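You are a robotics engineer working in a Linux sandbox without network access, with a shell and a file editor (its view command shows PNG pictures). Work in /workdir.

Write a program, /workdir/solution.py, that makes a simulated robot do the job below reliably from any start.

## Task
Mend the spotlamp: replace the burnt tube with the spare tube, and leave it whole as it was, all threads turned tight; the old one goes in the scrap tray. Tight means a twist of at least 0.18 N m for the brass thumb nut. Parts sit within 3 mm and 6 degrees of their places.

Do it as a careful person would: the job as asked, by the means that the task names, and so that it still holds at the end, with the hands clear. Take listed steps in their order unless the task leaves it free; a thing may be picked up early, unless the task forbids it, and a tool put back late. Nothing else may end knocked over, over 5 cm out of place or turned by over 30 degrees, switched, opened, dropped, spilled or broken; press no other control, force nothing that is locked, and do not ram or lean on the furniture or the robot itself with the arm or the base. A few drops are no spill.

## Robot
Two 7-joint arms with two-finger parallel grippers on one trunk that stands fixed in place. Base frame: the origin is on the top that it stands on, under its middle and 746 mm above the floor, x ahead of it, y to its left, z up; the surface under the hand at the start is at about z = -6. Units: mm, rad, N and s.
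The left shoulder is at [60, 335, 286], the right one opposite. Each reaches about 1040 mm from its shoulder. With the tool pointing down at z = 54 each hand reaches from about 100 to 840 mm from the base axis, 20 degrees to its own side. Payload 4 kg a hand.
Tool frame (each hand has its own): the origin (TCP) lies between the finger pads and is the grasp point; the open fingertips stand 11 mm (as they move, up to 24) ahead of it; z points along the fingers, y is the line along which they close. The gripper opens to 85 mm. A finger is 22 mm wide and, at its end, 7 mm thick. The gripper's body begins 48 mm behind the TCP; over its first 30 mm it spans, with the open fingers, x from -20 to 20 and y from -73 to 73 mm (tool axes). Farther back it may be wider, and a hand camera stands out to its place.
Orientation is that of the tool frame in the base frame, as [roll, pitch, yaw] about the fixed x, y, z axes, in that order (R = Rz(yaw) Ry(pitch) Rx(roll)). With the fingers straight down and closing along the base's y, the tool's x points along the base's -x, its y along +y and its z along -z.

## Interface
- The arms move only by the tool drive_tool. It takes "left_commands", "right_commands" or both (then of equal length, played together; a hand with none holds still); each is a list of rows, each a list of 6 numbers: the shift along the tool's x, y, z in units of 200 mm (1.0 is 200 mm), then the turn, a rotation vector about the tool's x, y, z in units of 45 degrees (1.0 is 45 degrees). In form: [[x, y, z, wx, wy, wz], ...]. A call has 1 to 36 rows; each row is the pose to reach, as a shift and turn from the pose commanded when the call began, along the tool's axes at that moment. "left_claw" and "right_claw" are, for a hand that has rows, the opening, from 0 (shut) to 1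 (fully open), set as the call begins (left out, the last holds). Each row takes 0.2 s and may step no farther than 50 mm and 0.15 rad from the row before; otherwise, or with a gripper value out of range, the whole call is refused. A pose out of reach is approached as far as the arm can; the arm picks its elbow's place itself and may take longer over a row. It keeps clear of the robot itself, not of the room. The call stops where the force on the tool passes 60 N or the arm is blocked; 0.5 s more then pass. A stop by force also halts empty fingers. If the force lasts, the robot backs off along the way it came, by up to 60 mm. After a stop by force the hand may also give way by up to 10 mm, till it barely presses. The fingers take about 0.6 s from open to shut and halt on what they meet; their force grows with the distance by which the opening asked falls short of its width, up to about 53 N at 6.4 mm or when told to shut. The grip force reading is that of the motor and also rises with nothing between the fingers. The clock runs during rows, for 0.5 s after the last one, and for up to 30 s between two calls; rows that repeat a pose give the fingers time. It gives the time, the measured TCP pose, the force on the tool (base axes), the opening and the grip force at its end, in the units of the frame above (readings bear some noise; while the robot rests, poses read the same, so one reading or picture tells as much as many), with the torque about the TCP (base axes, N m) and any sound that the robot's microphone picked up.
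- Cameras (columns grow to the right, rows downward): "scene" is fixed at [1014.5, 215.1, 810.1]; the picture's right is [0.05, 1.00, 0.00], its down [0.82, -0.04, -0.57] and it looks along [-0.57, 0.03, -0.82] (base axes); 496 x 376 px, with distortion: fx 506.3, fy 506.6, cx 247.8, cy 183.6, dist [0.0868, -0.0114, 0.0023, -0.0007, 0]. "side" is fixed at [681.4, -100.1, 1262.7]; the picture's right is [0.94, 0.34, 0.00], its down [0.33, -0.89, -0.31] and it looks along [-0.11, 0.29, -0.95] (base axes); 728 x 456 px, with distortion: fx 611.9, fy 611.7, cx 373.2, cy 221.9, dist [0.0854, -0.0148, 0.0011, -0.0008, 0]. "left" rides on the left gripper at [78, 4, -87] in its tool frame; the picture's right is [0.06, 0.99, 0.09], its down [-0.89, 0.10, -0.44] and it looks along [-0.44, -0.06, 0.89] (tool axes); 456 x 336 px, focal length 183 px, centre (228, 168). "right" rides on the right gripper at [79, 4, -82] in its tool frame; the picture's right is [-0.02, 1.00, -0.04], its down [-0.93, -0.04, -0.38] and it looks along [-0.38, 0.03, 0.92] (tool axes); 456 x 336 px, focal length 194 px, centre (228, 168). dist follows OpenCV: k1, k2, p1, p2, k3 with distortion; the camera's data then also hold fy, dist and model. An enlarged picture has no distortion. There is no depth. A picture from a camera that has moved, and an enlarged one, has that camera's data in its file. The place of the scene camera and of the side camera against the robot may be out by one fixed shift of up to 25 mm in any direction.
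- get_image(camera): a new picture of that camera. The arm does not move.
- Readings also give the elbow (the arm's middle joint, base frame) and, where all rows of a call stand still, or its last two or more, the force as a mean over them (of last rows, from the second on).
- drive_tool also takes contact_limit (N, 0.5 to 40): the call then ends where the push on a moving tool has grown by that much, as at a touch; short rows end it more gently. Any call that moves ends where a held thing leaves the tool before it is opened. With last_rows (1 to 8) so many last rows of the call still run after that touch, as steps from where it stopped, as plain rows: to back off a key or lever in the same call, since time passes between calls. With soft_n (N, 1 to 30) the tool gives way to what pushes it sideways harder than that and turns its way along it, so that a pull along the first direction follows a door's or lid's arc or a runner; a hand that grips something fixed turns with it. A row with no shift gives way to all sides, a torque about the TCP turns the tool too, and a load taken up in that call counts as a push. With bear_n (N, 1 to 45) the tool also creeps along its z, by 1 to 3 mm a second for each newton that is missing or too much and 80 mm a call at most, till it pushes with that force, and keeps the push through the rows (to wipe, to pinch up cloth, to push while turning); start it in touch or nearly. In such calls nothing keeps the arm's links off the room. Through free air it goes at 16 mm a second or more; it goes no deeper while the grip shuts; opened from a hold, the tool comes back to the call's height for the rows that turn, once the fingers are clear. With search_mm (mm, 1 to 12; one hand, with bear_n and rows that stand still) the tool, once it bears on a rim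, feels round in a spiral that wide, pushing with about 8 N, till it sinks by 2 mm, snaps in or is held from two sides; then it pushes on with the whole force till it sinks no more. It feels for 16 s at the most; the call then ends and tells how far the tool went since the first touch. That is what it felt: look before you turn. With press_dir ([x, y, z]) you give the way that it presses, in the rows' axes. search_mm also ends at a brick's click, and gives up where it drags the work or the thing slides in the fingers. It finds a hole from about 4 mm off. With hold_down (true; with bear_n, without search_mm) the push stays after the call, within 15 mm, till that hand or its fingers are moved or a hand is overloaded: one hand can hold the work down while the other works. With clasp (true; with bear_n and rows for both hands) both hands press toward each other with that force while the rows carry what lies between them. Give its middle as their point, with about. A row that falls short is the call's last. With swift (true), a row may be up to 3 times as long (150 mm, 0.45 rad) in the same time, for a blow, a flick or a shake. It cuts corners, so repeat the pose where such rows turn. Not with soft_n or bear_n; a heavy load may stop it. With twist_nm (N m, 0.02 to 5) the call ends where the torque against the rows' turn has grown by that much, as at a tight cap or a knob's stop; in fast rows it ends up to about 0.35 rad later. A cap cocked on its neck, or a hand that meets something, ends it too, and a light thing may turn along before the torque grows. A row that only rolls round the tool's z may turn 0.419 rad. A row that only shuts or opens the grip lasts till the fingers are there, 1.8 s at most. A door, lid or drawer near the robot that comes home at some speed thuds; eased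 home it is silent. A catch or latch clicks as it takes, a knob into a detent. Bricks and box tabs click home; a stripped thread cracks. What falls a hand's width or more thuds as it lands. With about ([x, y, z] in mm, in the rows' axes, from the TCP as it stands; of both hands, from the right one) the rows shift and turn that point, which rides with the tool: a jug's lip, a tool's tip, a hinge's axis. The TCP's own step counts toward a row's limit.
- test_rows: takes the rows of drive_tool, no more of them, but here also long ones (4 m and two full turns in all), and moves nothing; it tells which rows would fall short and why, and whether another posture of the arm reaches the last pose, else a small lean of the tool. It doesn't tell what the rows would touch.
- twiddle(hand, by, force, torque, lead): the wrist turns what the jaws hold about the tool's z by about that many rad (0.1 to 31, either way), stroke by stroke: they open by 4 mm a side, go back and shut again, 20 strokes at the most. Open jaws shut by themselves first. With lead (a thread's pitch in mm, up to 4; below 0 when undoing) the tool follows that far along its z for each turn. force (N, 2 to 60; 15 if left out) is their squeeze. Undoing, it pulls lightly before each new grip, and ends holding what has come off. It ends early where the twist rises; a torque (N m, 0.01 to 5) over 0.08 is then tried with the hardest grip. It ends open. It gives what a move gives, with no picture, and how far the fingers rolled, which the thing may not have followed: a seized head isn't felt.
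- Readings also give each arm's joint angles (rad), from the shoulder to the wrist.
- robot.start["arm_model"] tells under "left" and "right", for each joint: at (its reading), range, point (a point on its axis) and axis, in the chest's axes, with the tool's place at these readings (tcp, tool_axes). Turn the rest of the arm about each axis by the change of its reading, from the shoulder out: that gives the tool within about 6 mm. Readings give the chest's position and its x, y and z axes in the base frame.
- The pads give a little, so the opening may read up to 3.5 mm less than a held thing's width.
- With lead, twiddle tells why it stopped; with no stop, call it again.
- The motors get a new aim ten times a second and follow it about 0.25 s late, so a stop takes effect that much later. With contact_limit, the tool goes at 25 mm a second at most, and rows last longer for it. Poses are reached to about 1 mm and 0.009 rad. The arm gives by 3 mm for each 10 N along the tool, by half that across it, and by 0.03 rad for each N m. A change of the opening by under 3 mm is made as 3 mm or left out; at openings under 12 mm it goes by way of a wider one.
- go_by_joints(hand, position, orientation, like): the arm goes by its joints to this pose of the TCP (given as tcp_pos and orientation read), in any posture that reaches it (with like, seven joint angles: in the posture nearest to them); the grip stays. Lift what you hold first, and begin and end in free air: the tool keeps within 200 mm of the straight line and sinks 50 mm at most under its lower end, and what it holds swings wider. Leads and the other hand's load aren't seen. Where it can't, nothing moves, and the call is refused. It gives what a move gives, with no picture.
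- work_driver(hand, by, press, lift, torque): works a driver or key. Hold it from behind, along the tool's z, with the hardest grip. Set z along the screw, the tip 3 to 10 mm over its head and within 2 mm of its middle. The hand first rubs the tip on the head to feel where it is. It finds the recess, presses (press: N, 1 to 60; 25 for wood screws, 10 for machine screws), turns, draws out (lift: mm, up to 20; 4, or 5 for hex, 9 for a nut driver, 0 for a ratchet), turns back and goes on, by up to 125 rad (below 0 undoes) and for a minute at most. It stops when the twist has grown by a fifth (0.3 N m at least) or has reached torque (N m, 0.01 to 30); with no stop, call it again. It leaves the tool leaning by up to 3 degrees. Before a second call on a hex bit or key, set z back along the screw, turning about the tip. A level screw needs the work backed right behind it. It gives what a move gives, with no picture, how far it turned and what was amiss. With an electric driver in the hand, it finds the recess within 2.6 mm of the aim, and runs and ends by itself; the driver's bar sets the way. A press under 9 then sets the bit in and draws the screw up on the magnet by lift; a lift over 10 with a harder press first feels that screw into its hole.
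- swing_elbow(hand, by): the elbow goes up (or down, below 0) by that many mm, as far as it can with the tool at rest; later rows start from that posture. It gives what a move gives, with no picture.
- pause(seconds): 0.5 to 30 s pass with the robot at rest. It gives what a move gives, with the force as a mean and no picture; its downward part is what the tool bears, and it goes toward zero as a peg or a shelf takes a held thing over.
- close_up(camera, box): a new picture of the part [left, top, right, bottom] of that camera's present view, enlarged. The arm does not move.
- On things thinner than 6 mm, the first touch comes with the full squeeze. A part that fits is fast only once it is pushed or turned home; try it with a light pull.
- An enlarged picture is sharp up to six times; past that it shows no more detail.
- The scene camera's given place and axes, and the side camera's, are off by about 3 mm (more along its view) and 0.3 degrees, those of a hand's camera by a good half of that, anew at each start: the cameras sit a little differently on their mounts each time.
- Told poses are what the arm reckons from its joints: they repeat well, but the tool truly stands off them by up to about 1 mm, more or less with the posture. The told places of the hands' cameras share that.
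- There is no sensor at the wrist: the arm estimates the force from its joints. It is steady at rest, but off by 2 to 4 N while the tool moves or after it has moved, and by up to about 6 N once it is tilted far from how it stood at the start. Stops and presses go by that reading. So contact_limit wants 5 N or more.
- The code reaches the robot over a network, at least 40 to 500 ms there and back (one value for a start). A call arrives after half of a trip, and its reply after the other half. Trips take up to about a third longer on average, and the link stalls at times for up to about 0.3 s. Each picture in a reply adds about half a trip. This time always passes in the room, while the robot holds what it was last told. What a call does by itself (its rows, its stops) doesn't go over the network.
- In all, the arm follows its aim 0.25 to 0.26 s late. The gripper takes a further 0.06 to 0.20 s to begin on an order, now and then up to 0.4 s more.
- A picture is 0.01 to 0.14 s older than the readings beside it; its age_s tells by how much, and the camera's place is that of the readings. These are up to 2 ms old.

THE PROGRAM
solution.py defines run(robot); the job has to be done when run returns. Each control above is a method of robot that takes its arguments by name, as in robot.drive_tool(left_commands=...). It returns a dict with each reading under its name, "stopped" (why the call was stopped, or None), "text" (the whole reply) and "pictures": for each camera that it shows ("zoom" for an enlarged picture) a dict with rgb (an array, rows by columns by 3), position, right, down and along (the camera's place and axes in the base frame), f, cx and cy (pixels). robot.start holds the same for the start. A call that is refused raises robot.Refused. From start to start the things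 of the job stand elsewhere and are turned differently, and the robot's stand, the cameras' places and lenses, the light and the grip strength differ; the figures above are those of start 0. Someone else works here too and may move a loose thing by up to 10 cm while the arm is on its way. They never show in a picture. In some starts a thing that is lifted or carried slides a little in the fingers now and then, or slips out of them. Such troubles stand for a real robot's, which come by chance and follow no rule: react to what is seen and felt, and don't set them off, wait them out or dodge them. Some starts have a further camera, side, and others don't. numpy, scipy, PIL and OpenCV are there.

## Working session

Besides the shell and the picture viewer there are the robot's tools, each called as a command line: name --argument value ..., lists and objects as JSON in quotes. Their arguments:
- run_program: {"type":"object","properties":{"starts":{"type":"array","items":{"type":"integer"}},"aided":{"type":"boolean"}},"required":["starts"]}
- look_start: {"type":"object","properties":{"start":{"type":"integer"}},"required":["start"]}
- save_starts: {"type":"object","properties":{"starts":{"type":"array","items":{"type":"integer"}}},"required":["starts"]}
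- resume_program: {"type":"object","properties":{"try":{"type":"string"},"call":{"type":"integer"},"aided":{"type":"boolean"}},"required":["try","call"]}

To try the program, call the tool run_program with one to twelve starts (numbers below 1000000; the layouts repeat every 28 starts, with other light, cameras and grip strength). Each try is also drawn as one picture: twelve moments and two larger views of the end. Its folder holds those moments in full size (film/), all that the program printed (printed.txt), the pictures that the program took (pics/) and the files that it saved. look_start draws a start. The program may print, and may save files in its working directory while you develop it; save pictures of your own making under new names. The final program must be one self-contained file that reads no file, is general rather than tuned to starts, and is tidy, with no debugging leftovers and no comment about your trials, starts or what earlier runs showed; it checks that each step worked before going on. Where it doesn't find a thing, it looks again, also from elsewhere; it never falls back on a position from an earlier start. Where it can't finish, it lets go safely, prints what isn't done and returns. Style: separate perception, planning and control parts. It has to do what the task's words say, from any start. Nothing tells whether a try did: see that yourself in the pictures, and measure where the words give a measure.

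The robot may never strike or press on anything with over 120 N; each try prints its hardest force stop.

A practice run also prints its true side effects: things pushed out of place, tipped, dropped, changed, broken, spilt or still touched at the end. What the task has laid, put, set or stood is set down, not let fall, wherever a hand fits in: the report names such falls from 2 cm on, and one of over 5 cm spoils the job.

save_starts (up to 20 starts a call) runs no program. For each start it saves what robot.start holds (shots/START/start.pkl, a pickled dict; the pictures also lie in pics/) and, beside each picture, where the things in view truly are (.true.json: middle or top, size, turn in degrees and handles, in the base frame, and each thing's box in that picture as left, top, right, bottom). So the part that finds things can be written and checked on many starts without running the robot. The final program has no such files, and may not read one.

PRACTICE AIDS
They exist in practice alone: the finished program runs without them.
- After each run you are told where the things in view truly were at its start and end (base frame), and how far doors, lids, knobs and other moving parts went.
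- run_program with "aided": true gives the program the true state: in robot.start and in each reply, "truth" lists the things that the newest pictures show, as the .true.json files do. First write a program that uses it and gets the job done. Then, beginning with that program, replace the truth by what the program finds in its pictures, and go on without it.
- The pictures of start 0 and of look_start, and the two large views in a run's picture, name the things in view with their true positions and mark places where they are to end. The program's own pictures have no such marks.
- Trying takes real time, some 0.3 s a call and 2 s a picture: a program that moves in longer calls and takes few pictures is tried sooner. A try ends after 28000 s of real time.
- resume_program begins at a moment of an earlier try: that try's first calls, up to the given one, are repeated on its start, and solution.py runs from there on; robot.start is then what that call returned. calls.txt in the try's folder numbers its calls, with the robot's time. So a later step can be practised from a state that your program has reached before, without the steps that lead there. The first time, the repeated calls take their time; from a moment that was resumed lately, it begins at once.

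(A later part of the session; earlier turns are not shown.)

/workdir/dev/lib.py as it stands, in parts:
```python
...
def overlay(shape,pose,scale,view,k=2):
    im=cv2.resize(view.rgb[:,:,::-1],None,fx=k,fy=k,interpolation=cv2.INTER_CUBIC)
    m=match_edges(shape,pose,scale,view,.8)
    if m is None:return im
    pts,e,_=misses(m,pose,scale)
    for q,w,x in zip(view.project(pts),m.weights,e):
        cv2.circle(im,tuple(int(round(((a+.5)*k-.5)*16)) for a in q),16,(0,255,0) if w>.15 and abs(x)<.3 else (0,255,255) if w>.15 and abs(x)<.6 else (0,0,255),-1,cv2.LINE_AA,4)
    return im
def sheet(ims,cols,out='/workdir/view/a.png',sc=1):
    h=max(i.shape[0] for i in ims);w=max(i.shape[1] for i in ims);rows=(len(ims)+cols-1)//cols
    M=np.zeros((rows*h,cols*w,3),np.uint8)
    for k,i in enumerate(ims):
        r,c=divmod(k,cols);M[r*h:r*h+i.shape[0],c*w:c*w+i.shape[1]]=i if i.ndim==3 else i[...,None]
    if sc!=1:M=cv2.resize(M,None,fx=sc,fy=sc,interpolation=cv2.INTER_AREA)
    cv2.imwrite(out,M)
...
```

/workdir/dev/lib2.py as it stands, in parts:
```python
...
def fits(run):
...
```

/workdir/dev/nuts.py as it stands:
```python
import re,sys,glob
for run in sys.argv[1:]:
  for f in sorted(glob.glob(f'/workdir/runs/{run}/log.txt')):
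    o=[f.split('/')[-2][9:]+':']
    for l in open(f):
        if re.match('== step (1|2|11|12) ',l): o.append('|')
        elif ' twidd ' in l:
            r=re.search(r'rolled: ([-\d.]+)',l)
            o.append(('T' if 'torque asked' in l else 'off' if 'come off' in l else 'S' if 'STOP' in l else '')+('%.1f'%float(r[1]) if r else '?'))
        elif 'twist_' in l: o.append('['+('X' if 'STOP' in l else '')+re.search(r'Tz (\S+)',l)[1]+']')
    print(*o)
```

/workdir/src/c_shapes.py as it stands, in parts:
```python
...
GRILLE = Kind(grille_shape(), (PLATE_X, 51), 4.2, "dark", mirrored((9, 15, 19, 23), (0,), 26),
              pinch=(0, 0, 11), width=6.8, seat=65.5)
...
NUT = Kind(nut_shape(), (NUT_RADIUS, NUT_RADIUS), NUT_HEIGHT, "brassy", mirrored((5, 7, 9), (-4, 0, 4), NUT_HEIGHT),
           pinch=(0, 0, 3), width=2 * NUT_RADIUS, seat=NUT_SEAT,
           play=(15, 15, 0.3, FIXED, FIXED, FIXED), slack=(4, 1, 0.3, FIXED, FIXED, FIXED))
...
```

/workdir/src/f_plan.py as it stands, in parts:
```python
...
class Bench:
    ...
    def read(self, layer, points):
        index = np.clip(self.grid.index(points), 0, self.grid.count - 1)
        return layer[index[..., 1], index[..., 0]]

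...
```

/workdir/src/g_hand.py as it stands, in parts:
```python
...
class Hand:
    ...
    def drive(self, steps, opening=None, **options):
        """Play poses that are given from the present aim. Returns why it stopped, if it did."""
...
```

```bash
cd /workdir && cp -r src /workdir/dev/src_037; python3 dev/nuts.py '037_*'; for r in 74 75; do echo "## $r"; awk '/== step 13/{f=1} f' runs/037_start$r/log.txt | sed -E "s/ j1 .*e[0-9]+//; s/'TRUE', //; s/tilt \S+ d \[[^]]*\]//" | grep -vE "drive l 2  " | cut -c1-175; done
```

```text
22: | -12.2 -13.1 off-6.8 | -12.7 off-10.1 | 12.6 13.1 T5.3 T0.0 T0.0 0.2 0.1 0.2 | 15.9 13.3 T1.8 T0.0 T0.0
3: | -12.9 -13.1 -13.3 off-3.8 | -13.1 -13.4 -13.3 off-7.2 | 16.0 T8.9 T6.2 T11.3 T1.7 T0.0 0.2 0.2 T0.0 0.2 | | 13.4 13.3 13.3 T6.3 T0.0 0.2 0.2 0.2
57: | T-0.0 -0.2 -0.2 -0.2 -12.6 -13.3 off-7.0 | -13.3 -13.4 off-7.0 | 15.9 13.3 T2.6 T0.0 0.2 T0.0 T0.0 | 16.0 T0.1 0.2 0.2 0.2 13.6 T1.8 T0.0 T0.0 0.2 T0.0
69: | -12.9 -9.9 T-7.0 | -13.1 -10.3 off-3.8 | 15.5 T0.5 T0.5 12.2 T9.6 T0.0 0.2 0.2 0.2 T0.0 T0.0 0.2 T0.0 | 13.1 13.4 T12.1 T0.0 0.2 0.2 T0.0 0.2 0.2 T0.0
70: | -12.9 -10.1 -10.1 T-0.0 -0.2 -0.2 -0.2 T-0.0 -0.2 -0.2 -0.2 T-0.1 -0.2 -0.2 -0.2 T-0.0 -0.2 -0.2 -0.2 T-0.1 -0.2 -0.2 -0.2 T-0.0 -0.2 -0.2 -0.2 T-0.0 -0.2 -0.2 -0.2 T-0.0 -0.2 -0.2 -0.2 T-0.0 -0.2 -0.2 -0.2 T-0.1 -0.2 -0.2 -0.2 T-0.0 -0.2 -0.2 -0.2 T-0.1 -0.2 -0.2 -0.2 T-0.0 -0.2 -0.2 -0.2 T-0.0 -0.2 -0.2 -0.2 T-0.0 -0.2 -0.2 T-0.0 | -12.9 -13.3 off-3.8 | 15.9 13.3 T9.6 T0.0 T0.0 T0.0 | 16.0 13.3 T9.5 T0.0 T0.0 0.2 T0.0
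74: | -13.3 -10.1 -10.1 -10.1 off-3.8 | T0.0 -0.2 -0.2 -0.2 -13.1 -10.3 -10.5 off-13.4 | 13.1 13.4 13.3 T5.1 T0.0 T0.0 T0.0 | 13.8 13.4 13.4 T4.8 T0.0 T0.0 0.2 0.1 T0.0
75: | T-0.4 T-0.2 T-2.6 T-3.1 T-0.2 T-0.2 T-0.1 -0.2 -0.2 -0.2 -14.7 off-9.9 | -12.6 -10.1 T-7.0 | 15.4 13.1 T7.5 T0.0 0.2 0.2 T0.0 0.2 T0.0 | 12.7 13.1 T10.2 T0.1 T0.0 0.2 T0.0
76: | -10.7 -10.1 -10.1 off-7.0 | -10.1 -10.1 -10.1 off-7.0 | 13.3 13.3 T9.0 T0.0 0.2 0.2 T0.0 0.2 T0.0 | 13.4 13.4 T8.7 T0.2 T0.0 T0.0 0.1 T0.0 | -13.3 -10.1 -10.1 off-3.8 16.0 10.5 T9.0 T0.0 T0.0 0.2 T0.0
77: | -13.3 -10.1 -10.1 off-10.1 | T-0.0 -0.2 -0.2 -0.2 -13.1 -13.4 -13.4 off-4.0 | 16.0 13.6 T11.4 T0.0 0.2 T0.0 0.2 T0.0 | 16.0 13.6 T11.4 T0.0 0.2 T0.0 0.2 T0.0
80: | -12.9 -13.3 off-3.8 | -13.1 -13.3 off-4.0 | 16.0 13.3 T5.4 T0.0 0.2 T0.0 0.2 T0.0 | 16.0 13.3 T5.6 T0.0 0.2 0.2 T0.0 0.2 T0.0
82: | -12.7 -13.1 off-7.0 | -12.9 -13.3 off-13.3 | 15.7 13.3 13.3 T0.2 T0.2 T0.0 0.2 T0.0 T0.0 | 15.9 13.3 13.3 T0.1 0.2 T0.0 T0.0
83: | -12.9 -9.9 off-7.0 | -13.3 -10.1 off-10.3 | 15.7 T0.3 13.3 T3.3 T0.2 T0.0 0.2 0.2 T0.0 0.2 0.2 | 13.1 13.3 T6.5 T0.1 0.2 T0.0
## 74
== step 13 slide_lamp_back [] call 418
419 drive l 6 {'left_c': 1.0} t 1778.8 [375.6, 349.9, 148.4] h1.8 [-0.4  0.2] F [-1.7, 1.2, 0.5] Tz 0.29 w 84.9 g 0.0 j -0.269  
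  * #80 recognise GRILLE [408.05 347.8   56.61] yaw 0.8  sup 0.89 col 0.88 ([409.0, 348.0, 70.0], 0.0, 0, 57.0)
422 drive l 3 {'left_c': 0.24} t 1783.2 [407.6, 348.0, 123.4] h0.6 [ 0.2 -0.3] F [-2.0, -1.0, -0.2] Tz 0.22 w 20.7 g 0.1 j -0.344  
  * #81 recognise GRILLE [408.41 347.74  56.83] yaw 0.8  sup 0.89 col 0.88 ([409.0, 348.0, 70.0], 0.0, 0, 57.0)
425 drive l 8 {'contac': 6.5} t 1786.3 [407.4, 348.2, 91.2] h0.6 [ 0.2 -0.2] F [-0.4, -0.8, 1.7] Tz 0.33 w 20.7 g 0.0 j -0.401  
  * short -0.208 [-0.6  0.4]
428 drive l 3 {'left_c': 0.0} t 1790.3 [407.9, 347.6, 91.6] h0.8 [0.2 0.2] F [-1.0, 2.2, 1.6] Tz 0.04 w 7.2 g 78.6 j -0.401  
429 drive l 24 {'contac': 25} t 1795.8 [409.6, 345.5, 91.7] h2.2 [0.2 0.4] F [-12.1, 5.4, 4.0] Tz -0.09 w 7.2 g 78.6 j -0.424  
430 drive l 3 {'left_c': 0.24} t 1797.8 [409.7, 345.4, 91.6] h2.2 [0.2 0.4] F [-1.8, 1.5, 0.6] Tz 0.14 w 20.7 g 0.0 j -0.422  
431 drive l 5  t 1799.5 [415.9, 344.4, 121.9] h2.7 [-0.1 -0. ] F [-0.1, -1.0, -0.7] Tz 0.12 w 20.7 g 0.1 j -0.372  
432 drive l 4 {'left_c': 1.0} t 1801.0 [373.8, 350.5, 148.8] h0.8 [ 0.  -0.1] F [2.1, 0.0, 0.5] Tz 0.31 w 85.2 g 0.1 j -0.243  
  * #82 recognise GRILLE [410.33 345.28  56.68] yaw 2.4  sup 0.91 col 0.89 ([411.0, 345.0, 70.0], 2.0, 0, 57.0)
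435 drive l 3 {'left_c': 1.0} t 1803.2 [373.9, 350.5, 148.7] h0.8 [0. 0.] F [2.0, 0.1, 0.4] Tz 0.3 w 85.2 g 0.1 j -0.244  
436 drive l 7  t 1805.4 [374.2, 350.4, 370.5] h0.8 [0. 0.] F [0.5, -0.4, -0.4] Tz 0.13 w 85.2 g 0.0 j 0.044  
real 2281 s cpu 32
## 75
== step 13 slide_lamp_back [] call 473
474 drive l 13 {'left_c': 1.0} t 1600.7 [610.6, 31.7, 159.7] h44.8 [-0.   0.1] F [-1.3, 0.2, -0.3] Tz -0.09 w 84.8 g 0.1 j -1.155  
  * #107 recognise GRILLE [638.07  51.11  65.47] yaw 44.6  sup 0.94 col 0.89 ([639.0, 51.0, 80.0], 44.0, 0, 66.0)
477 drive l 3 {'left_c': 0.25} t 1602.4 [638.2, 51.8, 133.1] h44.4 [0.2 0.2] F [-1.3, 1.2, 0.5] Tz -0.06 w 20.9 g 0.9 j -1.108  
  * #108 recognise GRILLE [638.3   50.45  65.83] yaw 44.6  sup 0.91 col 0.78 ([639.0, 51.0, 80.0], 44.0, 0, 66.0)
481 drive l 9 {'contac': 6.5} t 1606.2 [638.7, 51.1, 100.6] h44.4 [-0.3  0.2] F [-0.7, -0.4, -1.1] Tz -0.09 w 20.9 g 0.0 j -1.098  
  * short -0.336 [ 0.52 -0.05]
484 drive l 3 {'left_c': 0.0} t 1609.8 [638.1, 50.5, 100.5] h44.7 [0.2 0.1] F [0.4, -0.7, 0.3] Tz -0.21 w 7.6 g 73.9 j -1.108  
485 drive l 24 {'contac': 25} t 1615.3 [655.3, 41.2, 100.5] h32.2 [0.4 0.1] F [-1.0, 6.8, 0.6] Tz 0.23 w 7.6 g 74.0 j -0.927  
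486 drive l 3 {'left_c': 0.25} t 1617.1 [655.4, 41.4, 100.4] h32.3 [0.4 0.1] F [-1.2, -1.0, -0.7] Tz -0.06 w 20.4 g 0.1 j -0.927  
487 drive l 6  t 1618.9 [653.6, 33.0, 131.0] h31.3 [0.4 0.1] F [-0.6, -1.3, -0.8] Tz -0.21 w 20.4 g 0.1 j -0.93  
488 drive l 1  t 1619.7 [655.9, 41.2, 130.2] h31.8 [0.4 0.1] F [-0.3, -1.6, -0.3] Tz -0.13 w 20.4 g 0.0 j -0.923  
489 drive l 6 {'left_c': 1.0} t 1621.5 [609.7, 32.3, 160.6] h45.0 [-0.3 -0.1] F [-1.7, -0.1, -0.7] Tz -0.08 w 85.3 g 0.0 j -1.162  
  * #109 recognise GRILLE [643.91  52.11  56.24] yaw 42.7  sup 0.36 col 0.56 ([656.0, 42.0, 80.0], 33.0, 0, 66.0)
492 drive l 12 {'left_c': 1.0} t 1626.8 [627.6, 63.0, 250.3] h-26.1 [-0.  -0.2] F [-0.9, -0.1, 0.4] Tz -0.19 w 85.3 g 0.1 j 0.019  
  * rated [(np.float64(1.25), array([655.,  41.,  66.])), (np.float64(1.06), array([669.,  50.,  66.])), (np.float64(1.02), array([642.,  33.,  66.]))]
497 drive l 10 {'left_c': 1.0} t 1630.4 [668.7, 57.1, 159.1] h32.6 [0.  0.1] F [-1.4, -0.8, 0.0] Tz -0.06 w 85.3 g 0.0 j -0.923  
  * #110 recognise GRILLE [655.48  41.19  65.71] yaw 32.7  sup 0.93 col 0.89 ([656.0, 42.0, 80.0], 33.0, 0, 66.0)
500 drive l 3 {'left_c': 0.25} t 1632.6 [654.7, 41.3, 133.7] h32.6 [0.2 0.4] F [0.1, 1.1, -0.4] Tz -0.01 w 21.1 g 0.1 j -0.946  
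  * #111 recognise GRILLE [655.54  41.38  65.66] yaw 32.7  sup 0.92 col 0.78 ([656.0, 42.0, 80.0], 33.0, 0, 66.0)
504 drive l 8 {'contac': 6.5} t 1636.2 [656.6, 40.7, 102.1] h32.6 [ 0.3 -0.1] F [-0.4, 0.7, 0.4] Tz -0.08 w 21.1 g 0.1 j -0.942  
  * short 0.925 [ 1.   -0.39]
506 drive l 3 {'left_c': 0.0} t 1638.8 [655.2, 41.1, 101.4] h32.5 [0.2 0.3] F [-1.0, -1.3, 0.2] Tz -0.09 w 7.6 g 73.8 j -0.942  
507 drive l 24 {'contac': 25} t 1644.3 [656.1, 40.2, 101.4] h31.7 [0.4 0.5] F [-2.1, 6.1, -1.2] Tz 0.55 w 7.6 g 73.5 j -0.93  
508 drive l 3 {'left_c': 0.25} t 1646.3 [656.1, 40.3, 101.3] h31.7 [0.4 0.4] F [-2.0, -1.0, -0.8] Tz -0.02 w 21.6 g 0.1 j -0.93  
509 drive l 6  t 1648.1 [654.2, 33.2, 131.5] h30.9 [0.4 0.4] F [-1.4, 0.8, -1.1] Tz -0.03 w 21.6 g 0.0 j -0.934  
510 drive l 3 {'left_c': 1.0} t 1649.3 [624.3, 29.8, 159.6] h32.8 [-0.3 -0.2] F [-0.9, 0.5, -0.4] Tz -0.03 w 85.3 g 0.0 j -0.979  
  * #112 recognise GRILLE [656.5   40.63  65.63] yaw 31.9  sup 0.95 col 0.89 ([657.0, 41.0, 80.0], 32.0, 0, 66.0)
513 drive l 3 {'left_c': 1.0} t 1650.9 [624.4, 30.0, 159.7] h32.8 [-0.3 -0.2] F [-0.8, 0.4, -0.6] Tz -0.04 w 85.3 g 0.1 j -0.979  
514 drive l 7  t 1653.1 [622.9, 30.4, 369.6] h32.8 [-2.2 -3.9] F [-1.3, 0.7, -1.7] Tz 0.04 w 85.3 g 0.0 j -1.03  
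real 2234 s cpu 48
```

```bash
cd /workdir && for r in 83 57; do echo "## $r"; grep -A1 -E "GAP" runs/037_start$r/log.txt | grep -v "^--" | cut -c1-110 | paste - - | head -24; grep -E "aside|lamp SHUT" runs/037_start$r/log.txt | cut -c1-220; done
```

```text
## 83
  * #0 lamp SHUT_LAMP [504.05 177.96  -7.33] yaw 1.3 tilt 0.0 d [0. 0. 0.] sup 0.88 col 1.00 ('TRUE', [504.0, 178.0, 35.0], 2.0, 0, -6.0)
  * aside [(array([492.,   6.]), 1), (array([268.,   6.]), 1), (array([692., 118.]), 1), (array([636.,  38.]), 1)] tall 19733
## 57
  * #0 lamp SHUT_LAMP [473.38 381.77  -5.81] yaw 43.7 tilt 0.0 d [0. 0. 0.] sup 0.90 col 1.00 ('TRUE', [473.0, 382.0, 35.0], 44.0, 0, -6.0)
  * aside [(array([517., 130.]), 59), (array([357., 122.]), 59), (array([565., 274.]), 44), (array([613., 322.]), 44)] tall 19564
```

```bash
cd /workdir && ls runs/037_start83/film runs/037_start57/film | head -32; python3 - <<'E'
import glob,cv2,numpy as np
rows=[]
for r in (83,57):
    F=sorted(glob.glob(f'/workdir/runs/037_start{r}/film/*.png'))
    I=[cv2.imread(f) for f in F]; print([i.shape for i in I][:3])
    I=[i for i in I if i.shape==I[0].shape]
    D=[cv2.resize(I[0],(300,228))]+[cv2.resize(np.clip(4*cv2.absdiff(cv2.blur(a,(2,2)),cv2.blur(b,(2,2))).astype(int),0,255).astype(np.uint8),(300,228),interpolation=cv2.INTER_AREA) for a,b in zip(I,I[1:])]
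    D=D[:12]
    rows+=[np.hstack(D[:6]),np.hstack(D[6:12])]
cv2.imwrite('/workdir/view/a.png',np.vstack(rows))
E
```

```text
runs/037_start57/film:
00_0s.png
01_24s.png
02_46s.png
03_71s.png
04_97s.png
05_247s.png
06_386s.png
07_555s.png
08_651s.png
09_864s.png
10_1031s.png
11_1331s.png

runs/037_start83/film:
00_0s.png
01_22s.png
02_44s.png
03_71s.png
04_159s.png
05_294s.png
06_494s.png
07_609s.png
08_751s.png
09_1027s.png
10_1277s.png
11_1503s.png
[(400, 640, 3), (400, 640, 3), (400, 640, 3)]
[(400, 640, 3), (400, 640, 3), (400, 640, 3)]
```

View /workdir/view/a.png

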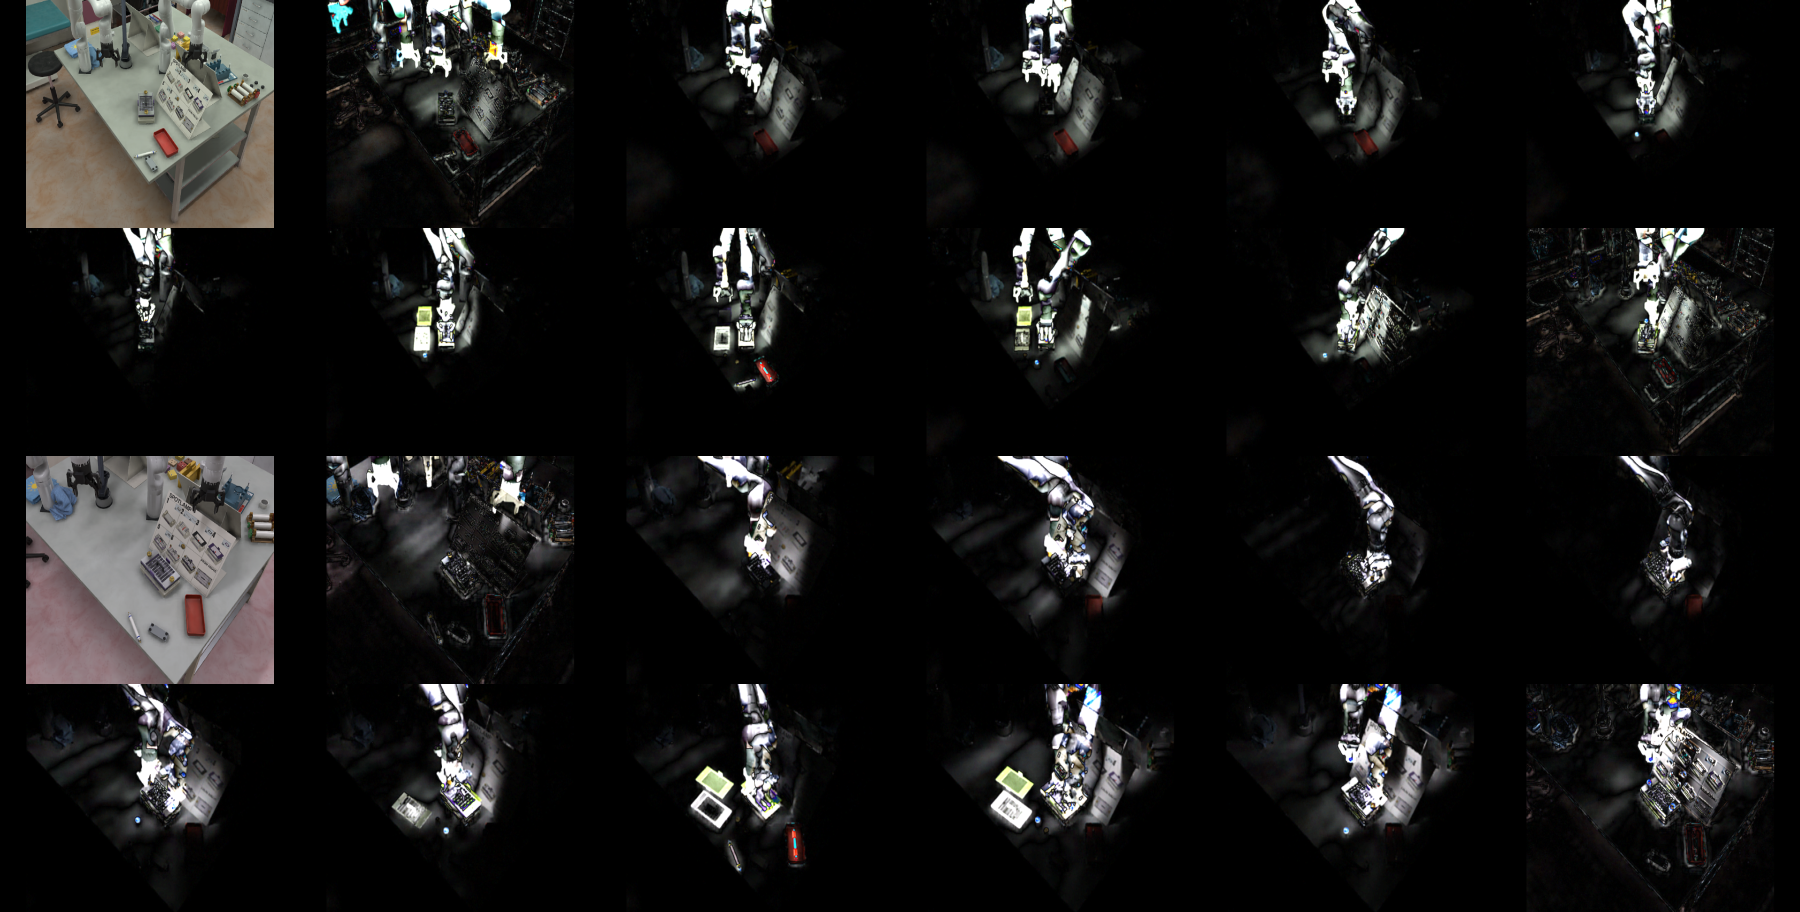

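```bash
cd /workdir && for r in 83 57; do echo "## $r"; awk '/== step 11/{f=1} f' runs/037_start$r/log.txt | grep -E "^[0-9]+ |==" | grep -vE "drive l [1-5] " | sed -E "s/\{[^}]*\}//; s/ Tz .* j / j /; s/STOP.*//; s/\['fingers.*//; s/ h(\S+) \[[^]]*\]/ h\1/; s/\.[0-9]([],])/\1/g" | cut -c1-125 | awk '{for(i=1;i<NF;i++) if($i=="t") t=$(i+1)} t>1020 && t<1335' | head -34; done
```

```text
## 83
352 twidd l 0  t 1026.6 [592, 179, 92] h152.0 F [1, -0, 0] j 2.833 j1 -0.4 e536  
353 drive l 7  t 1028.7 [591, 179, 93] h-171.7 F [2, 0, -0] j 2.286 j1 -0.4 e552  
354 twidd l 0  t 1061.0 [592, 180, 92] h-143.9 F [2, -2, -1] j 1.868 j1 -0.3 e562 
356 twidd l 0  t 1075.2 [591, 180, 92] h-157.4 F [1, -0, 0] j 2.075 j1 -0.3 e556 
359 twidd l 0  t 1090.0 [591, 180, 92] h-157.5 F [0, -0, 0] j 2.082 j1 -0.3 e556 
362 twidd l 0  t 1097.2 [592, 180, 92] h-165.8 F [1, -0, 1] j 2.203 j1 -0.4 e553  
365 twidd l 0  t 1104.5 [592, 180, 92] h-174.2 F [1, -1, 0] j 2.327 j1 -0.4 e550  
368 twidd l 0  t 1119.3 [593, 180, 92] h-171.8 F [1, -0, 1] j 2.293 j1 -0.4 e550 
371 twidd l 0  t 1126.5 [592, 180, 91] h-174.8 F [0, -1, 0] j 2.339 j1 -0.4 e549  
375 twidd l 0  t 1142.5 [592, 178, 92] h-177.5 F [1, -0, 0] j 2.382 j1 -0.4 e546  
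379 drive l 6  t 1148.6 [592, 178, 92] h-167.1 F [-1, -0, 8] j 2.218 j1 -0.4 e553  
389 drive l 6  t 1161.3 [593, 175, 91] h170.4 F [-2, -0, 16] j 2.555 j1 -0.4 e543  
396 drive l 25  t 1173.7 [523, 195, 147] h-24.1 F [1, -0, 0] j 0.093 j1 -0.1 e640  
== step 12 do_up_nut ['near thumb nut'] call 398
402 drive l 11  t 1180.9 [571, -1, 77] h30.1 F [1, -1, 0] j -1.009 j1 0.1 e540  
404 drive l 14  t 1184.8 [638, 36, 51] h-30.1 F [2, -0, -1] j 0.014 j1 -0.0 e494  
406 drive l 9  t 1187.7 [638, 36, 18] h-30.1 F [0, 0, -0] j 0.01 j1 -0.0 e478  
409 drive l 18  t 1195.4 [350, 207, 143] h11.5 F [2, -0, -1] j -0.559 j1 0.0 e692  
411 drive l 8  t 1198.2 [424, 224, 127] h-29.9 F [0, 0, 0] j 0.185 j1 -0.1 e671  
413 drive l 7  t 1200.7 [425, 221, 104] h-30.3 F [1, -1, 0] j 0.169 j1 -0.1 e661  
414 drive l 13  t 1202.7 [425, 221, 101] h-30.3 F [1, -1, 1] j 0.169 j1 -0.1 e660 
415 drive l 12  t 1204.3 [425, 221, 101] h-30.3 F [1, -1, 1] j 0.169 j1 -0.1 e660 
419 twidd l 0  t 1276.7 [423, 222, 92] h119.3 F [2, 0, -0] j 3.002 j1 -0.7 e581  
420 drive l 9  t 1279.2 [421, 223, 93] h165.5 F [1, -1, 0] j 2.321 j1 -0.7 e606  
## 57
364 drive l 12  t 1020.9 [612, 320, 52] h0.2 F [0, 1, -0] j -0.089 j1 -0.1 e566  
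367 drive l 8  t 1024.2 [612, 320, 20] h0.2 F [0, 2, -1] j -0.093 j1 -0.1 e549  
370 drive l 16  t 1031.3 [323, 320, 138] h-2.8 F [1, -0, 0] j -0.035 j1 -0.2 e699  
374 drive l 7  t 1035.2 [408, 320, 104] h0.6 F [0, 1, -1] j -0.145 j1 -0.1 e670  
379 drive l 13  t 1042.1 [408, 320, 95] h0.2 F [1, 0, -1] j -0.141 j1 -0.1 e667 
382 twidd l 0  t 1113.9 [392, 321, 93] h162.7 F [0, 0, -0] j 2.524 j1 -0.7 e615  
384 twidd l 0  t 1127.9 [407, 318, 93] h167.6 F [1, 1, -1] j 2.475 j1 -0.7 e612 
389 twidd l 0  t 1136.9 [399, 327, 94] h174.8 F [0, 0, -2] j 2.403 j1 -0.7 e619  
393 twidd l 0  t 1144.7 [397, 329, 95] h178.0 F [3, -0, -1] j 2.363 j1 -0.7 e623  
396 twidd l 0  t 1151.5 [388, 327, 95] h178.5 F [-0, 1, -0] j 2.334 j1 -0.7 e627  
401 twidd l 0  t 1217.2 [386, 327, 94] h125.7 F [0, 0, -1] j 3.051 j1 -0.8 e591  
402 drive l 9  t 1219.6 [386, 326, 93] h174.5 F [-0, -2, -2] j 2.354 j1 -0.7 e620  
403 twidd l 0  t 1245.3 [385, 327, 93] h-70.0 F [-1, 0, -2] j 0.833 j1 -0.4 e664 
405 twidd l 0  t 1258.5 [382, 325, 93] h-73.1 F [0, 0, -1] j 0.869 j1 -0.4 e665 
410 twidd l 0  t 1274.5 [378, 324, 93] h-82.5 F [-0, 0, -2] j 0.984 j1 -0.4 e665 
413 twidd l 0  t 1281.2 [376, 323, 94] h-91.0 F [-1, 1, -1] j 1.103 j1 -0.5 e664  
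417 twidd l 0  t 1296.1 [373, 323, 94] h-94.9 F [1, -1, -1] j 1.134 j1 -0.5 e665 
420 drive l 18  t 1302.0 [303, 281, 143] h26.6 F [1, 2, -1] j -0.723 j1 -0.2 e702  
== step 13 slide_lamp_back [] call 421
422 drive l 6  t 1304.1 [424, 350, 151] h35.4 F [0, -1, -2] j -0.621 j1 -0.1 e682  
428 drive l 8  t 1308.1 [443, 372, 94] h34.9 F [1, 1, 1] j -0.581 j1 -0.1 e655  
431 drive l 24  t 1316.0 [472, 379, 94] h43.5 F [-1, -1, -0] j -0.698 j1 -0.1 e646  
433 drive l 6  t 1320.0 [473, 381, 125] h43.6 F [-0, 0, -3] j -0.689 j1 -0.1 e658  
437 drive l 6  t 1325.2 [427, 365, 243] h5.5 F [0, -0, -2] j -0.056 j1 -0.2 e697  
442 drive l 7  t 1328.0 [491, 389, 151] h43.3 F [0, 1, -1] j -0.653 j1 -0.1 e660  
446 drive l 7  t 1331.5 [491, 390, 370] h43.3 F [0, 0, 1] j -0.628 j1 -0.0 e689  
```

```bash
cd /workdir && awk '/^379 /{f=1} /^421 /{f=0} f' runs/037_start57/log.txt | sed -E "s/ j1 .*e[0-9]+//; s/'force': 50.0, //; s/, 'lead': 1.0//; s/'TRUE', //; s/tilt \S+ d \[[^]]*\]//; s/STOP the twist at the wrist rose to the torque asked for/T/" | cut -c1-200 | head -46; python3 - <<'E'
import sys
sys.argv=['x']
exec(open('dev/lib2.py').read())
F,P,get,_=fits('037_start57');ims=[]
for i,f in enumerate(F):
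    if f[1]=='watch' and 383<f[0]<400:
        kind,g,ff,s,V=get(i);ims+=[overlay(kind.shape,ff,s,v,1) for v in V]
sheet(ims,4)
E
```

```text
379 drive l 13 {'contac': 6.5} t 1042.1 [408.4, 320.1, 95.0] h0.2 [0.3 0. ] F [1.2, 0.7, -1.4] Tz 0.1 w 24.1 g 57.4 j -0.141 STOP stopped in row 12 (left hand): touch 
  * short -0.523 [-0.53  0.56]
380 drive l 3 {'left_c': 0.4} t 1043.5 [409.5, 320.1, 95.1] h0.2 [0.3 0. ] F [0.4, 1.6, -0.5] Tz 0.11 w 34.3 g 0.2 j -0.14  
381 drive l 3  t 1044.7 [407.2, 320.4, 95.2] h0.2 [-0.2 -0. ] F [0.2, 0.7, -1.5] Tz -0.07 w 34.3 g 0.0 j -0.124  
382 twidd l 0 {'by': 16.0, 'torque': 0.06} t 1113.9 [392.7, 321.0, 93.1] h162.7 [0.5 0. ] F [0.7, 0.2, -0.4] Tz 0.12 w 35.7 g 0.1 j 2.524  ['fingers rolled: 16.005']
383 drive l 5  t 1115.4 [407.8, 320.9, 92.5] h-178.9 [0.  0.2] F [-1.1, 2.2, -2.9] Tz 0.1 w 35.7 g 0.1 j 2.293  
384 twidd l 0 {'by': 16.0, 'torque': 0.06} t 1127.9 [407.4, 318.5, 93.4] h167.6 [0.1 0.1] F [1.6, 1.0, -1.4] Tz 0.27 w 33.7 g 0.1 j 2.475 T ['fingers rolled: 0.052']
  * #74 watch GRILLE [464.95 385.96  60.7 ] yaw 41.3  sup 0.72 col 0.50 ([456.0, 379.0, 73.0], 42.0, 0, 59.0) REL 59
386 drive l 5  t 1130.1 [399.6, 328.0, 93.2] h-176.7 [-0.1 -0. ] F [0.7, -2.3, -2.9] Tz 0.11 w 34.0 g 1.5 j 2.276  
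387 drive l 2  t 1131.0 [399.7, 328.1, 93.1] h-176.7 [-0.1  0.1] F [0.6, -2.0, -2.6] Tz 0.12 w 34.0 g 1.6 j 2.276  
388 drive l 2  t 1132.0 [400.4, 328.4, 93.2] h-176.7 [-0.1  0.1] F [0.4, -2.8, -2.7] Tz 0.15 w 34.0 g 1.2 j 2.278  
389 twidd l 0 {'by': 0.15, 'torque': 0.13} t 1136.9 [399.9, 327.6, 94.4] h174.8 [-0.4  0. ] F [0.2, 0.8, -2.2] Tz 0.1 w 34.7 g 0.1 j 2.403  ['fingers rolled: 0.157']
  * #75 watch GRILLE [463.22 387.9   61.17] yaw 39.5  sup 0.68 col 0.47 ([454.0, 381.0, 73.0], 40.0, 0, 59.0) REL 68
391 drive l 4  t 1138.8 [397.2, 333.2, 94.0] h-173.5 [-0.1 -0. ] F [1.2, 0.1, -0.8] Tz -0.03 w 34.7 g 0.4 j 2.246  
392 drive l 2  t 1139.8 [396.0, 333.1, 94.6] h-173.5 [-0.1 -0. ] F [2.3, -0.2, -1.3] Tz -0.01 w 34.7 g 0.1 j 2.246  
393 twidd l 0 {'by': 0.15, 'torque': 0.13} t 1144.7 [397.2, 329.9, 95.8] h178.0 [-0.5 -0.1] F [3.6, -0.1, -1.3] Tz 0.2 w 34.7 g 0.1 j 2.363  ['fingers rolled: 0.157']
  * #76 watch GRILLE [455.75 382.8   60.97] yaw 38.8  sup 0.66 col 0.38 ([453.0, 382.0, 73.0], 39.0, 0, 59.0) REL 68
395 drive l 4  t 1146.6 [388.2, 328.6, 95.5] h-172.8 [0.1 0. ] F [1.4, 1.2, -0.7] Tz 0.07 w 34.7 g 0.1 j 2.217  
396 twidd l 0 {'by': 0.15, 'torque': 0.13} t 1151.5 [388.6, 327.9, 95.1] h178.5 [ 0. -0.] F [-0.7, 1.6, -0.4] Tz -0.03 w 35.7 g 0.0 j 2.334  ['fingers rolled: 0.157']
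  * #77 watch GRILLE [453.03 380.61  61.22] yaw 38.9  sup 0.85 col 0.51 ([453.0, 382.0, 73.0], 39.0, 0, 59.0) REL 60
398 drive l 3  t 1153.3 [385.0, 326.5, 95.0] h-173.8 [-0. -0.] F [2.4, 0.9, -0.5] Tz 0.11 w 35.7 g 0.1 j 2.222  
399 drive l 2  t 1154.3 [385.0, 326.5, 94.9] h-173.8 [-0. -0.] F [2.4, 0.9, -0.6] Tz 0.11 w 35.7 g 0.1 j 2.222  
400 drive l 2  t 1155.2 [385.9, 326.7, 96.1] h-173.8 [-0. -0.] F [1.7, 0.8, -0.7] Tz 0.08 w 35.7 g 0.0 j 2.225  
401 twidd l 0 {'by': 16.0, 'torque': 0.07} t 1217.2 [386.1, 327.3, 94.1] h125.7 [ 0.3 -0.8] F [0.1, 0.1, -1.4] Tz 0.06 w 36.0 g 0.0 j 3.051  ['fingers rolled: 13.614']
402 drive l 9  t 1219.6 [386.0, 326.4, 93.8] h174.5 [0.  0.2] F [-0.9, -2.4, -2.0] Tz 0.07 w 36.0 g 0.1 j 2.354  
403 twidd l 0 {'by': 16.0, 'torque': 0.07} t 1245.3 [385.5, 327.1, 93.6] h-70.0 [-0.2  0.6] F [-1.0, 0.7, -2.5] Tz -0.01 w 36.0 g 0.0 j 0.833 T ['fingers rolled: 1.833']
404 drive l 3  t 1246.5 [385.5, 326.1, 93.7] h-70.0 [-0.2  0. ] F [-0.2, 1.7, -2.3] Tz -0.01 w 36.0 g 0.1 j 0.826  
405 twidd l 0 {'by': 16.0, 'torque': 0.07} t 1258.5 [382.4, 325.2, 93.5] h-73.1 [-0.3  0.1] F [0.7, 0.2, -1.1] Tz -0.02 w 36.0 g 0.0 j 0.869 T ['fingers rolled: 0.017']
  * #78 watch GRILLE [451.27 378.44  60.03] yaw 37.6  sup 0.70 col 0.45 ([449.0, 379.0, 73.0], 38.0, 0, 59.0) REL -128
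407 drive l 3  t 1260.3 [382.4, 325.2, 93.5] h-73.1 [-0.3  0.1] F [0.7, 0.3, -1.0] Tz -0.01 w 36.0 g 0.1 j 0.869  
408 drive l 2  t 1261.2 [383.5, 326.1, 93.6] h-73.2 [0.2 0.1] F [-0.6, 0.4, -1.3] Tz 0.01 w 36.0 g 0.0 j 0.859  
409 drive l 2  t 1262.2 [382.4, 326.0, 93.6] h-73.2 [0.2 0.1] F [0.2, 1.0, -1.9] Tz -0.02 w 36.0 g 0.1 j 0.859  
410 twidd l 0 {'by': 0.15, 'torque': 0.13} t 1274.5 [378.1, 324.1, 93.7] h-82.5 [-0.   0.1] F [-0.9, 0.8, -2.2] Tz 0.09 w 36.0 g 0.0 j 0.984 T ['fingers rolled: 0.0']
  * #79 watch GRILLE [448.05 375.08  60.39] yaw 36.3  sup 0.70 col 0.45 ([447.0, 375.0, 73.0], 37.0, 0, 59.0) REL -138
412 drive l 3  t 1276.3 [378.2, 324.1, 93.7] h-82.5 [-0.   0.1] F [-0.8, 0.7, -2.3] Tz 0.09 w 36.0 g 0.0 j 0.984  
413 twidd l 0 {'by': 0.15, 'torque': 0.32} t 1281.2 [376.8, 323.1, 94.6] h-91.0 [-0.3  0.1] F [-1.7, 1.6, -1.4] Tz 0.23 w 36.0 g 0.1 j 1.103  ['fingers rolled: 0.157']
  * #80 watch GRILLE [446.7  373.45  59.76] yaw 35.5  sup 0.73 col 0.39 ([445.0, 374.0, 73.0], 36.0, 0, 59.0) REL -145
415 drive l 3  t 1283.0 [375.8, 324.1, 94.7] h-91.0 [0.2 0.1] F [-1.8, 2.0, -1.2] Tz 0.22 w 36.0 g 0.1 j 1.093  
416 drive l 2  t 1283.9 [375.8, 323.1, 94.6] h-91.0 [0.2 0.1] F [-1.3, 1.9, -1.3] Tz 0.19 w 36.0 g 0.0 j 1.089  
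417 twidd l 0 {'by': 0.15, 'torque': 0.32} t 1296.1 [373.4, 323.3, 94.4] h-94.9 [ 0.4 -0.4] F [1.6, -1.2, -1.4] Tz 0.08 w 36.0 g 0.1 j 1.134 T ['fingers rolled: 0.0']
418 drive l 5  t 1297.7 [372.5, 323.0, 124.1] h-94.8 [ 0.4 -0.4] F [-0.1, -0.5, -2.6] Tz 0.14 w 36.0 g 0.1 j 1.215  
420 drive l 18 {'left_c': 1.0} t 1302.0 [303.9, 281.2, 143.2] h26.6 [-0.   0.1] F [1.4, 2.8, -1.3] Tz -0.12 w 85.3 g 0.1 j -0.723  
  * #81 recognise NUT [373.47 323.02  63.73] yaw 35.5  sup 0.98 col 0.95 ([373.0, 323.0, 71.0], -114.0, 0, 64.0)
  * #82 recognise NUT [373.81 323.    64.74] yaw 35.5  sup 0.95 col 0.97 ([373.0, 323.0, 71.0], -114.0, 0, 64.0)
  * raised 0.963
== step 13 slide_lamp_back [] call 421
```

View /workdir/view/a.png

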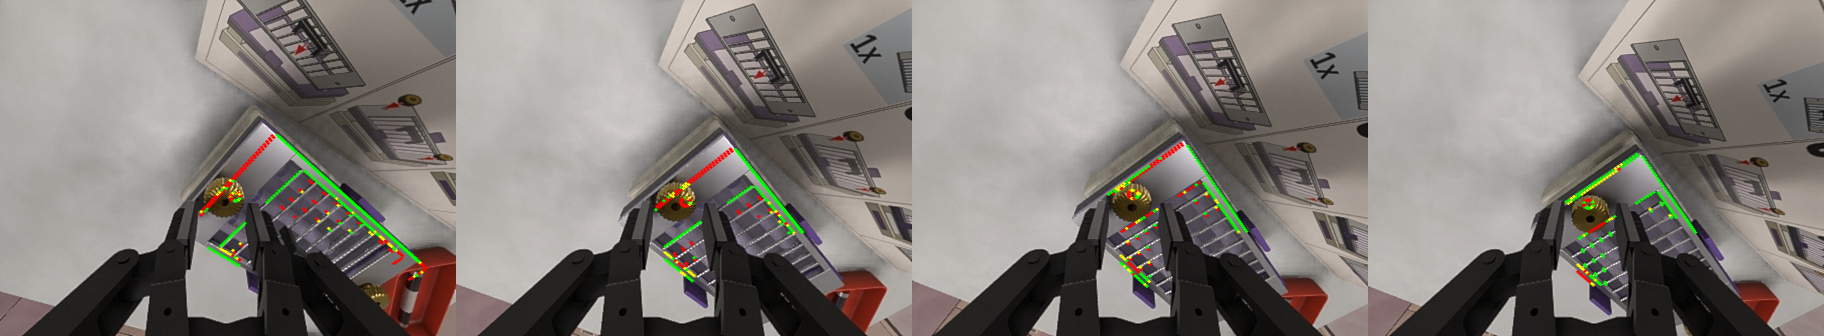

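```bash
cd /workdir && cat > dev/tw.sh <<'E'
#!/bin/bash
# tw.sh RUN FROM TO : compact nut trace
awk -v a=$2 -v b=$3 '/^[0-9]+ /{n=$1} n>=a && n<=b' /workdir/runs/$1/log.txt | grep -E "watch|twidd|wrench|raised|==|bear_n|SETB|recognise NUT" | sed -E "s/.*watch GRILLE (\[[^]]*\]) yaw (\S+).*sup (\S+).*(REL.*)/w \2 \3 \4/; s/.*watch GRILLE (\[[^]]*\]) yaw (\S+).*sup (\S+).*/w \2 \3/; s/^([0-9]+) twidd.*'by': (\S+),.*'torque': (\S+),.* t \S+ (\[[^]]*\]).* w (\S+) g.*e[0-9]+ (STOP)?.*rolled: (\S+)'.*/\n\1 tw \2 T\3 \4 \6 \7/; s/^([0-9]+) drive.*(\{.*\}).*F (\[[^]]*\]).*/\1 \2 \3/; s/yaw \S+ tilt \S+ d \[[^]]*\]//" | cut -c1-150 | tr '\n' ';' | sed 's/;;/\n/g'; echo
E
chmod +x dev/tw.sh; dev/tw.sh 037_start83 356 398; echo; dev/tw.sh 037_start70 60 215 | sed -n '3,12p;$p' ; echo; grep -n SETB -B5 runs/037_start76/log.txt | cut -c1-200; dev/tw.sh 037_start76 370 412 | tail -7
```

```text
;356 tw 16.0 T0.04 [591.7, 180.3, 92.6] STOP 0.157
359 tw 16.0 T0.04 [591.9, 180.5, 92.6] STOP 0.0;w 1.6 0.84 REL -29
362 tw 0.15 T0.13 [592.8, 180.5, 92.5]  0.157;w 1.5 0.84 REL -37
365 tw 0.15 T0.13 [592.9, 180.0, 92.4]  0.157;w 1.3 0.85 REL -45
368 tw 0.15 T0.13 [593.0, 180.6, 92.0] STOP 0.0;w 1.3 0.85 REL -50
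371 tw 0.15 T0.32 [592.9, 180.5, 91.7]  0.157;w -0.1 0.85 REL -56
375 tw 0.15 T0.32 [592.7, 178.7, 92.0]  0.157;w -9.6 0.88 REL -60;379 {'bear_n': 10} [-1.1, -0.5, 8.2];w -9.5 0.87 REL -60;w -9.6 0.83 REL -60;w -10.5 0.83 REL -60;w -11.7 0.85 REL -63;w -14.5 0.84 REL -65;389 {'bear_n': 17} [-2.1, -0.4, 16.2];w -14.5 0.84 REL -66;w -16.2 0.87 REL -68;  * wrench 0.383 0.117 17;  * #75 recognise NUT [592.59 174.95  63.43]  sup 0.96 col 0.95 ('TRUE', [593.0, 175.0, 72.0], -85.0, 0, 64.0);  * #76 recognise NUT [592.6  175.09  64.95]  sup 0.94 col 0.97 ('TRUE', [593.0, 175.0, 72.0], -85.0, 0, 64.0);  * raised 1.784;== step 12 do_up_nut ['near thumb nut'] call 398;

68 tw -16.0 T0.04 [533.7, 135.0, 107.5]  -10.123
70 tw -16.0 T0.04 [534.5, 135.0, 107.6] STOP -0.035;w -101.9 0.78 REL 100;w -101.9 0.79 REL 100
74 tw -0.15 T0.13 [534.3, 135.4, 107.7]  -0.157;w -101.9 0.80 REL 101
77 tw -0.15 T0.13 [535.1, 134.8, 107.3]  -0.157;w -101.9 0.80 REL 99
81 tw -0.15 T0.13 [534.8, 134.8, 107.2]  -0.157;w -101.9 0.84 REL 101
84 tw -16.0 T0.06 [534.6, 134.9, 107.5] STOP -0.017;w -101.9 0.87 REL 99;w -101.9 0.87 REL 99
88 tw -0.15 T0.13 [534.6, 134.8, 107.2]  -0.157;w -102.0 0.78 REL 101
91 tw -0.15 T0.13 [534.4, 135.2, 106.7]  -0.157;w -102.0 0.79 REL 101
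94 tw -0.15 T0.13 [534.8, 134.8, 107.0]  -0.157;w -101.8 0.77 REL 101
97 tw -16.0 T0.07 [534.0, 135.4, 107.1] STOP -0.14;w -101.9 0.78 REL 100;w -101.9 0.78 REL 100
214 tw -0.15 T0.13 [535.9, 134.8, 107.2]  -0.157;w -101.6 0.82 REL 101;

384-397 drive r 5  t 1584.4 [426.5, -191.4, 120.8] h-95.2 [-0.1  0.2] F [-0.6, -0.1, 0.3] Tz -0.15 w 36.0 g 0.1 j -1.637 j1 1.2 e655  
385-399 drive r 20 {'right_': 1.0} t 1589.6 [357.6, -218.9, 147.7] h21.4 [-0.  -0.1] F [0.3, 1.2, 1.9] Tz -0.04 w 85.2 g 0.1 j 0.059 j1 0.8 e692  
386-  * #74 recognise NUT [ 426.01 -191.98   62.91] yaw -17.4 tilt 0.0 d [-1.18 -1.39 -0.07] sup 0.96 col 0.95 ('TRUE', [427.0, -192.0, 72.0], -169.0, 0, 64.0)
387-  * #75 recognise NUT [ 427.03 -192.11   65.41] yaw -17.4 tilt 0.0 d [1.01 0.18 2.5 ] sup 0.85 col 0.97 ('TRUE', [427.0, -192.0, 72.0], -169.0, 0, 64.0)
388-  * raised 2.659
389:  * SETBACK the near thumb nut did not come tight on the grille
379 tw 16.0 T0.04 [427.8, -190.9, 91.9]  13.439
381 tw 16.0 T0.04 [427.3, -190.2, 91.7] STOP 8.727
383 tw 16.0 T0.04 [427.1, -190.7, 91.4] STOP 0.209
387 tw 16.0 T0.04 [426.7, -191.2, 91.3] STOP 0.0;w -17.4 0.87 REL -133
390 tw 0.15 T0.13 [426.7, -191.4, 90.8] STOP 0.0;w -17.5 0.84 REL -135
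393 tw 0.15 T0.32 [426.6, -191.3, 90.7]  0.14;w -17.4 0.80 REL -143
396 tw 0.15 T0.32 [426.5, -191.3, 90.7] STOP 0.0;  * #74 recognise NUT [ 426.01 -191.98   62.91]  sup 0.96 col 0.95 ('TRUE', [427.0, -192.0, 72.0], -169.0, 0, 64.0);  * #75 recognise NUT [ 427.03 -192.11   65.41]  sup 0.85 col 0.97 ('TRUE', [427.0, -192.0, 72.0], -169.0, 0, 64.0);  * raised 2.659;  * SETBACK the near thumb nut did not come tight on the grille;== step 12 do_up_nut ['near thumb nut'] call 402;  * #77 recognise NUT [ 426.25 -191.72   65.51]  sup 0.95 col 0.95 ('TRUE', [427.0, -192.0, 72.0], -169.0, 0, 64.0);  * #78 recognise NUT [ 427.12 -190.29   65.52]  sup 0.96 col 0.95 ('TRUE', [427.0, -192.0, 72.0], -169.0, 0, 64.0);
```

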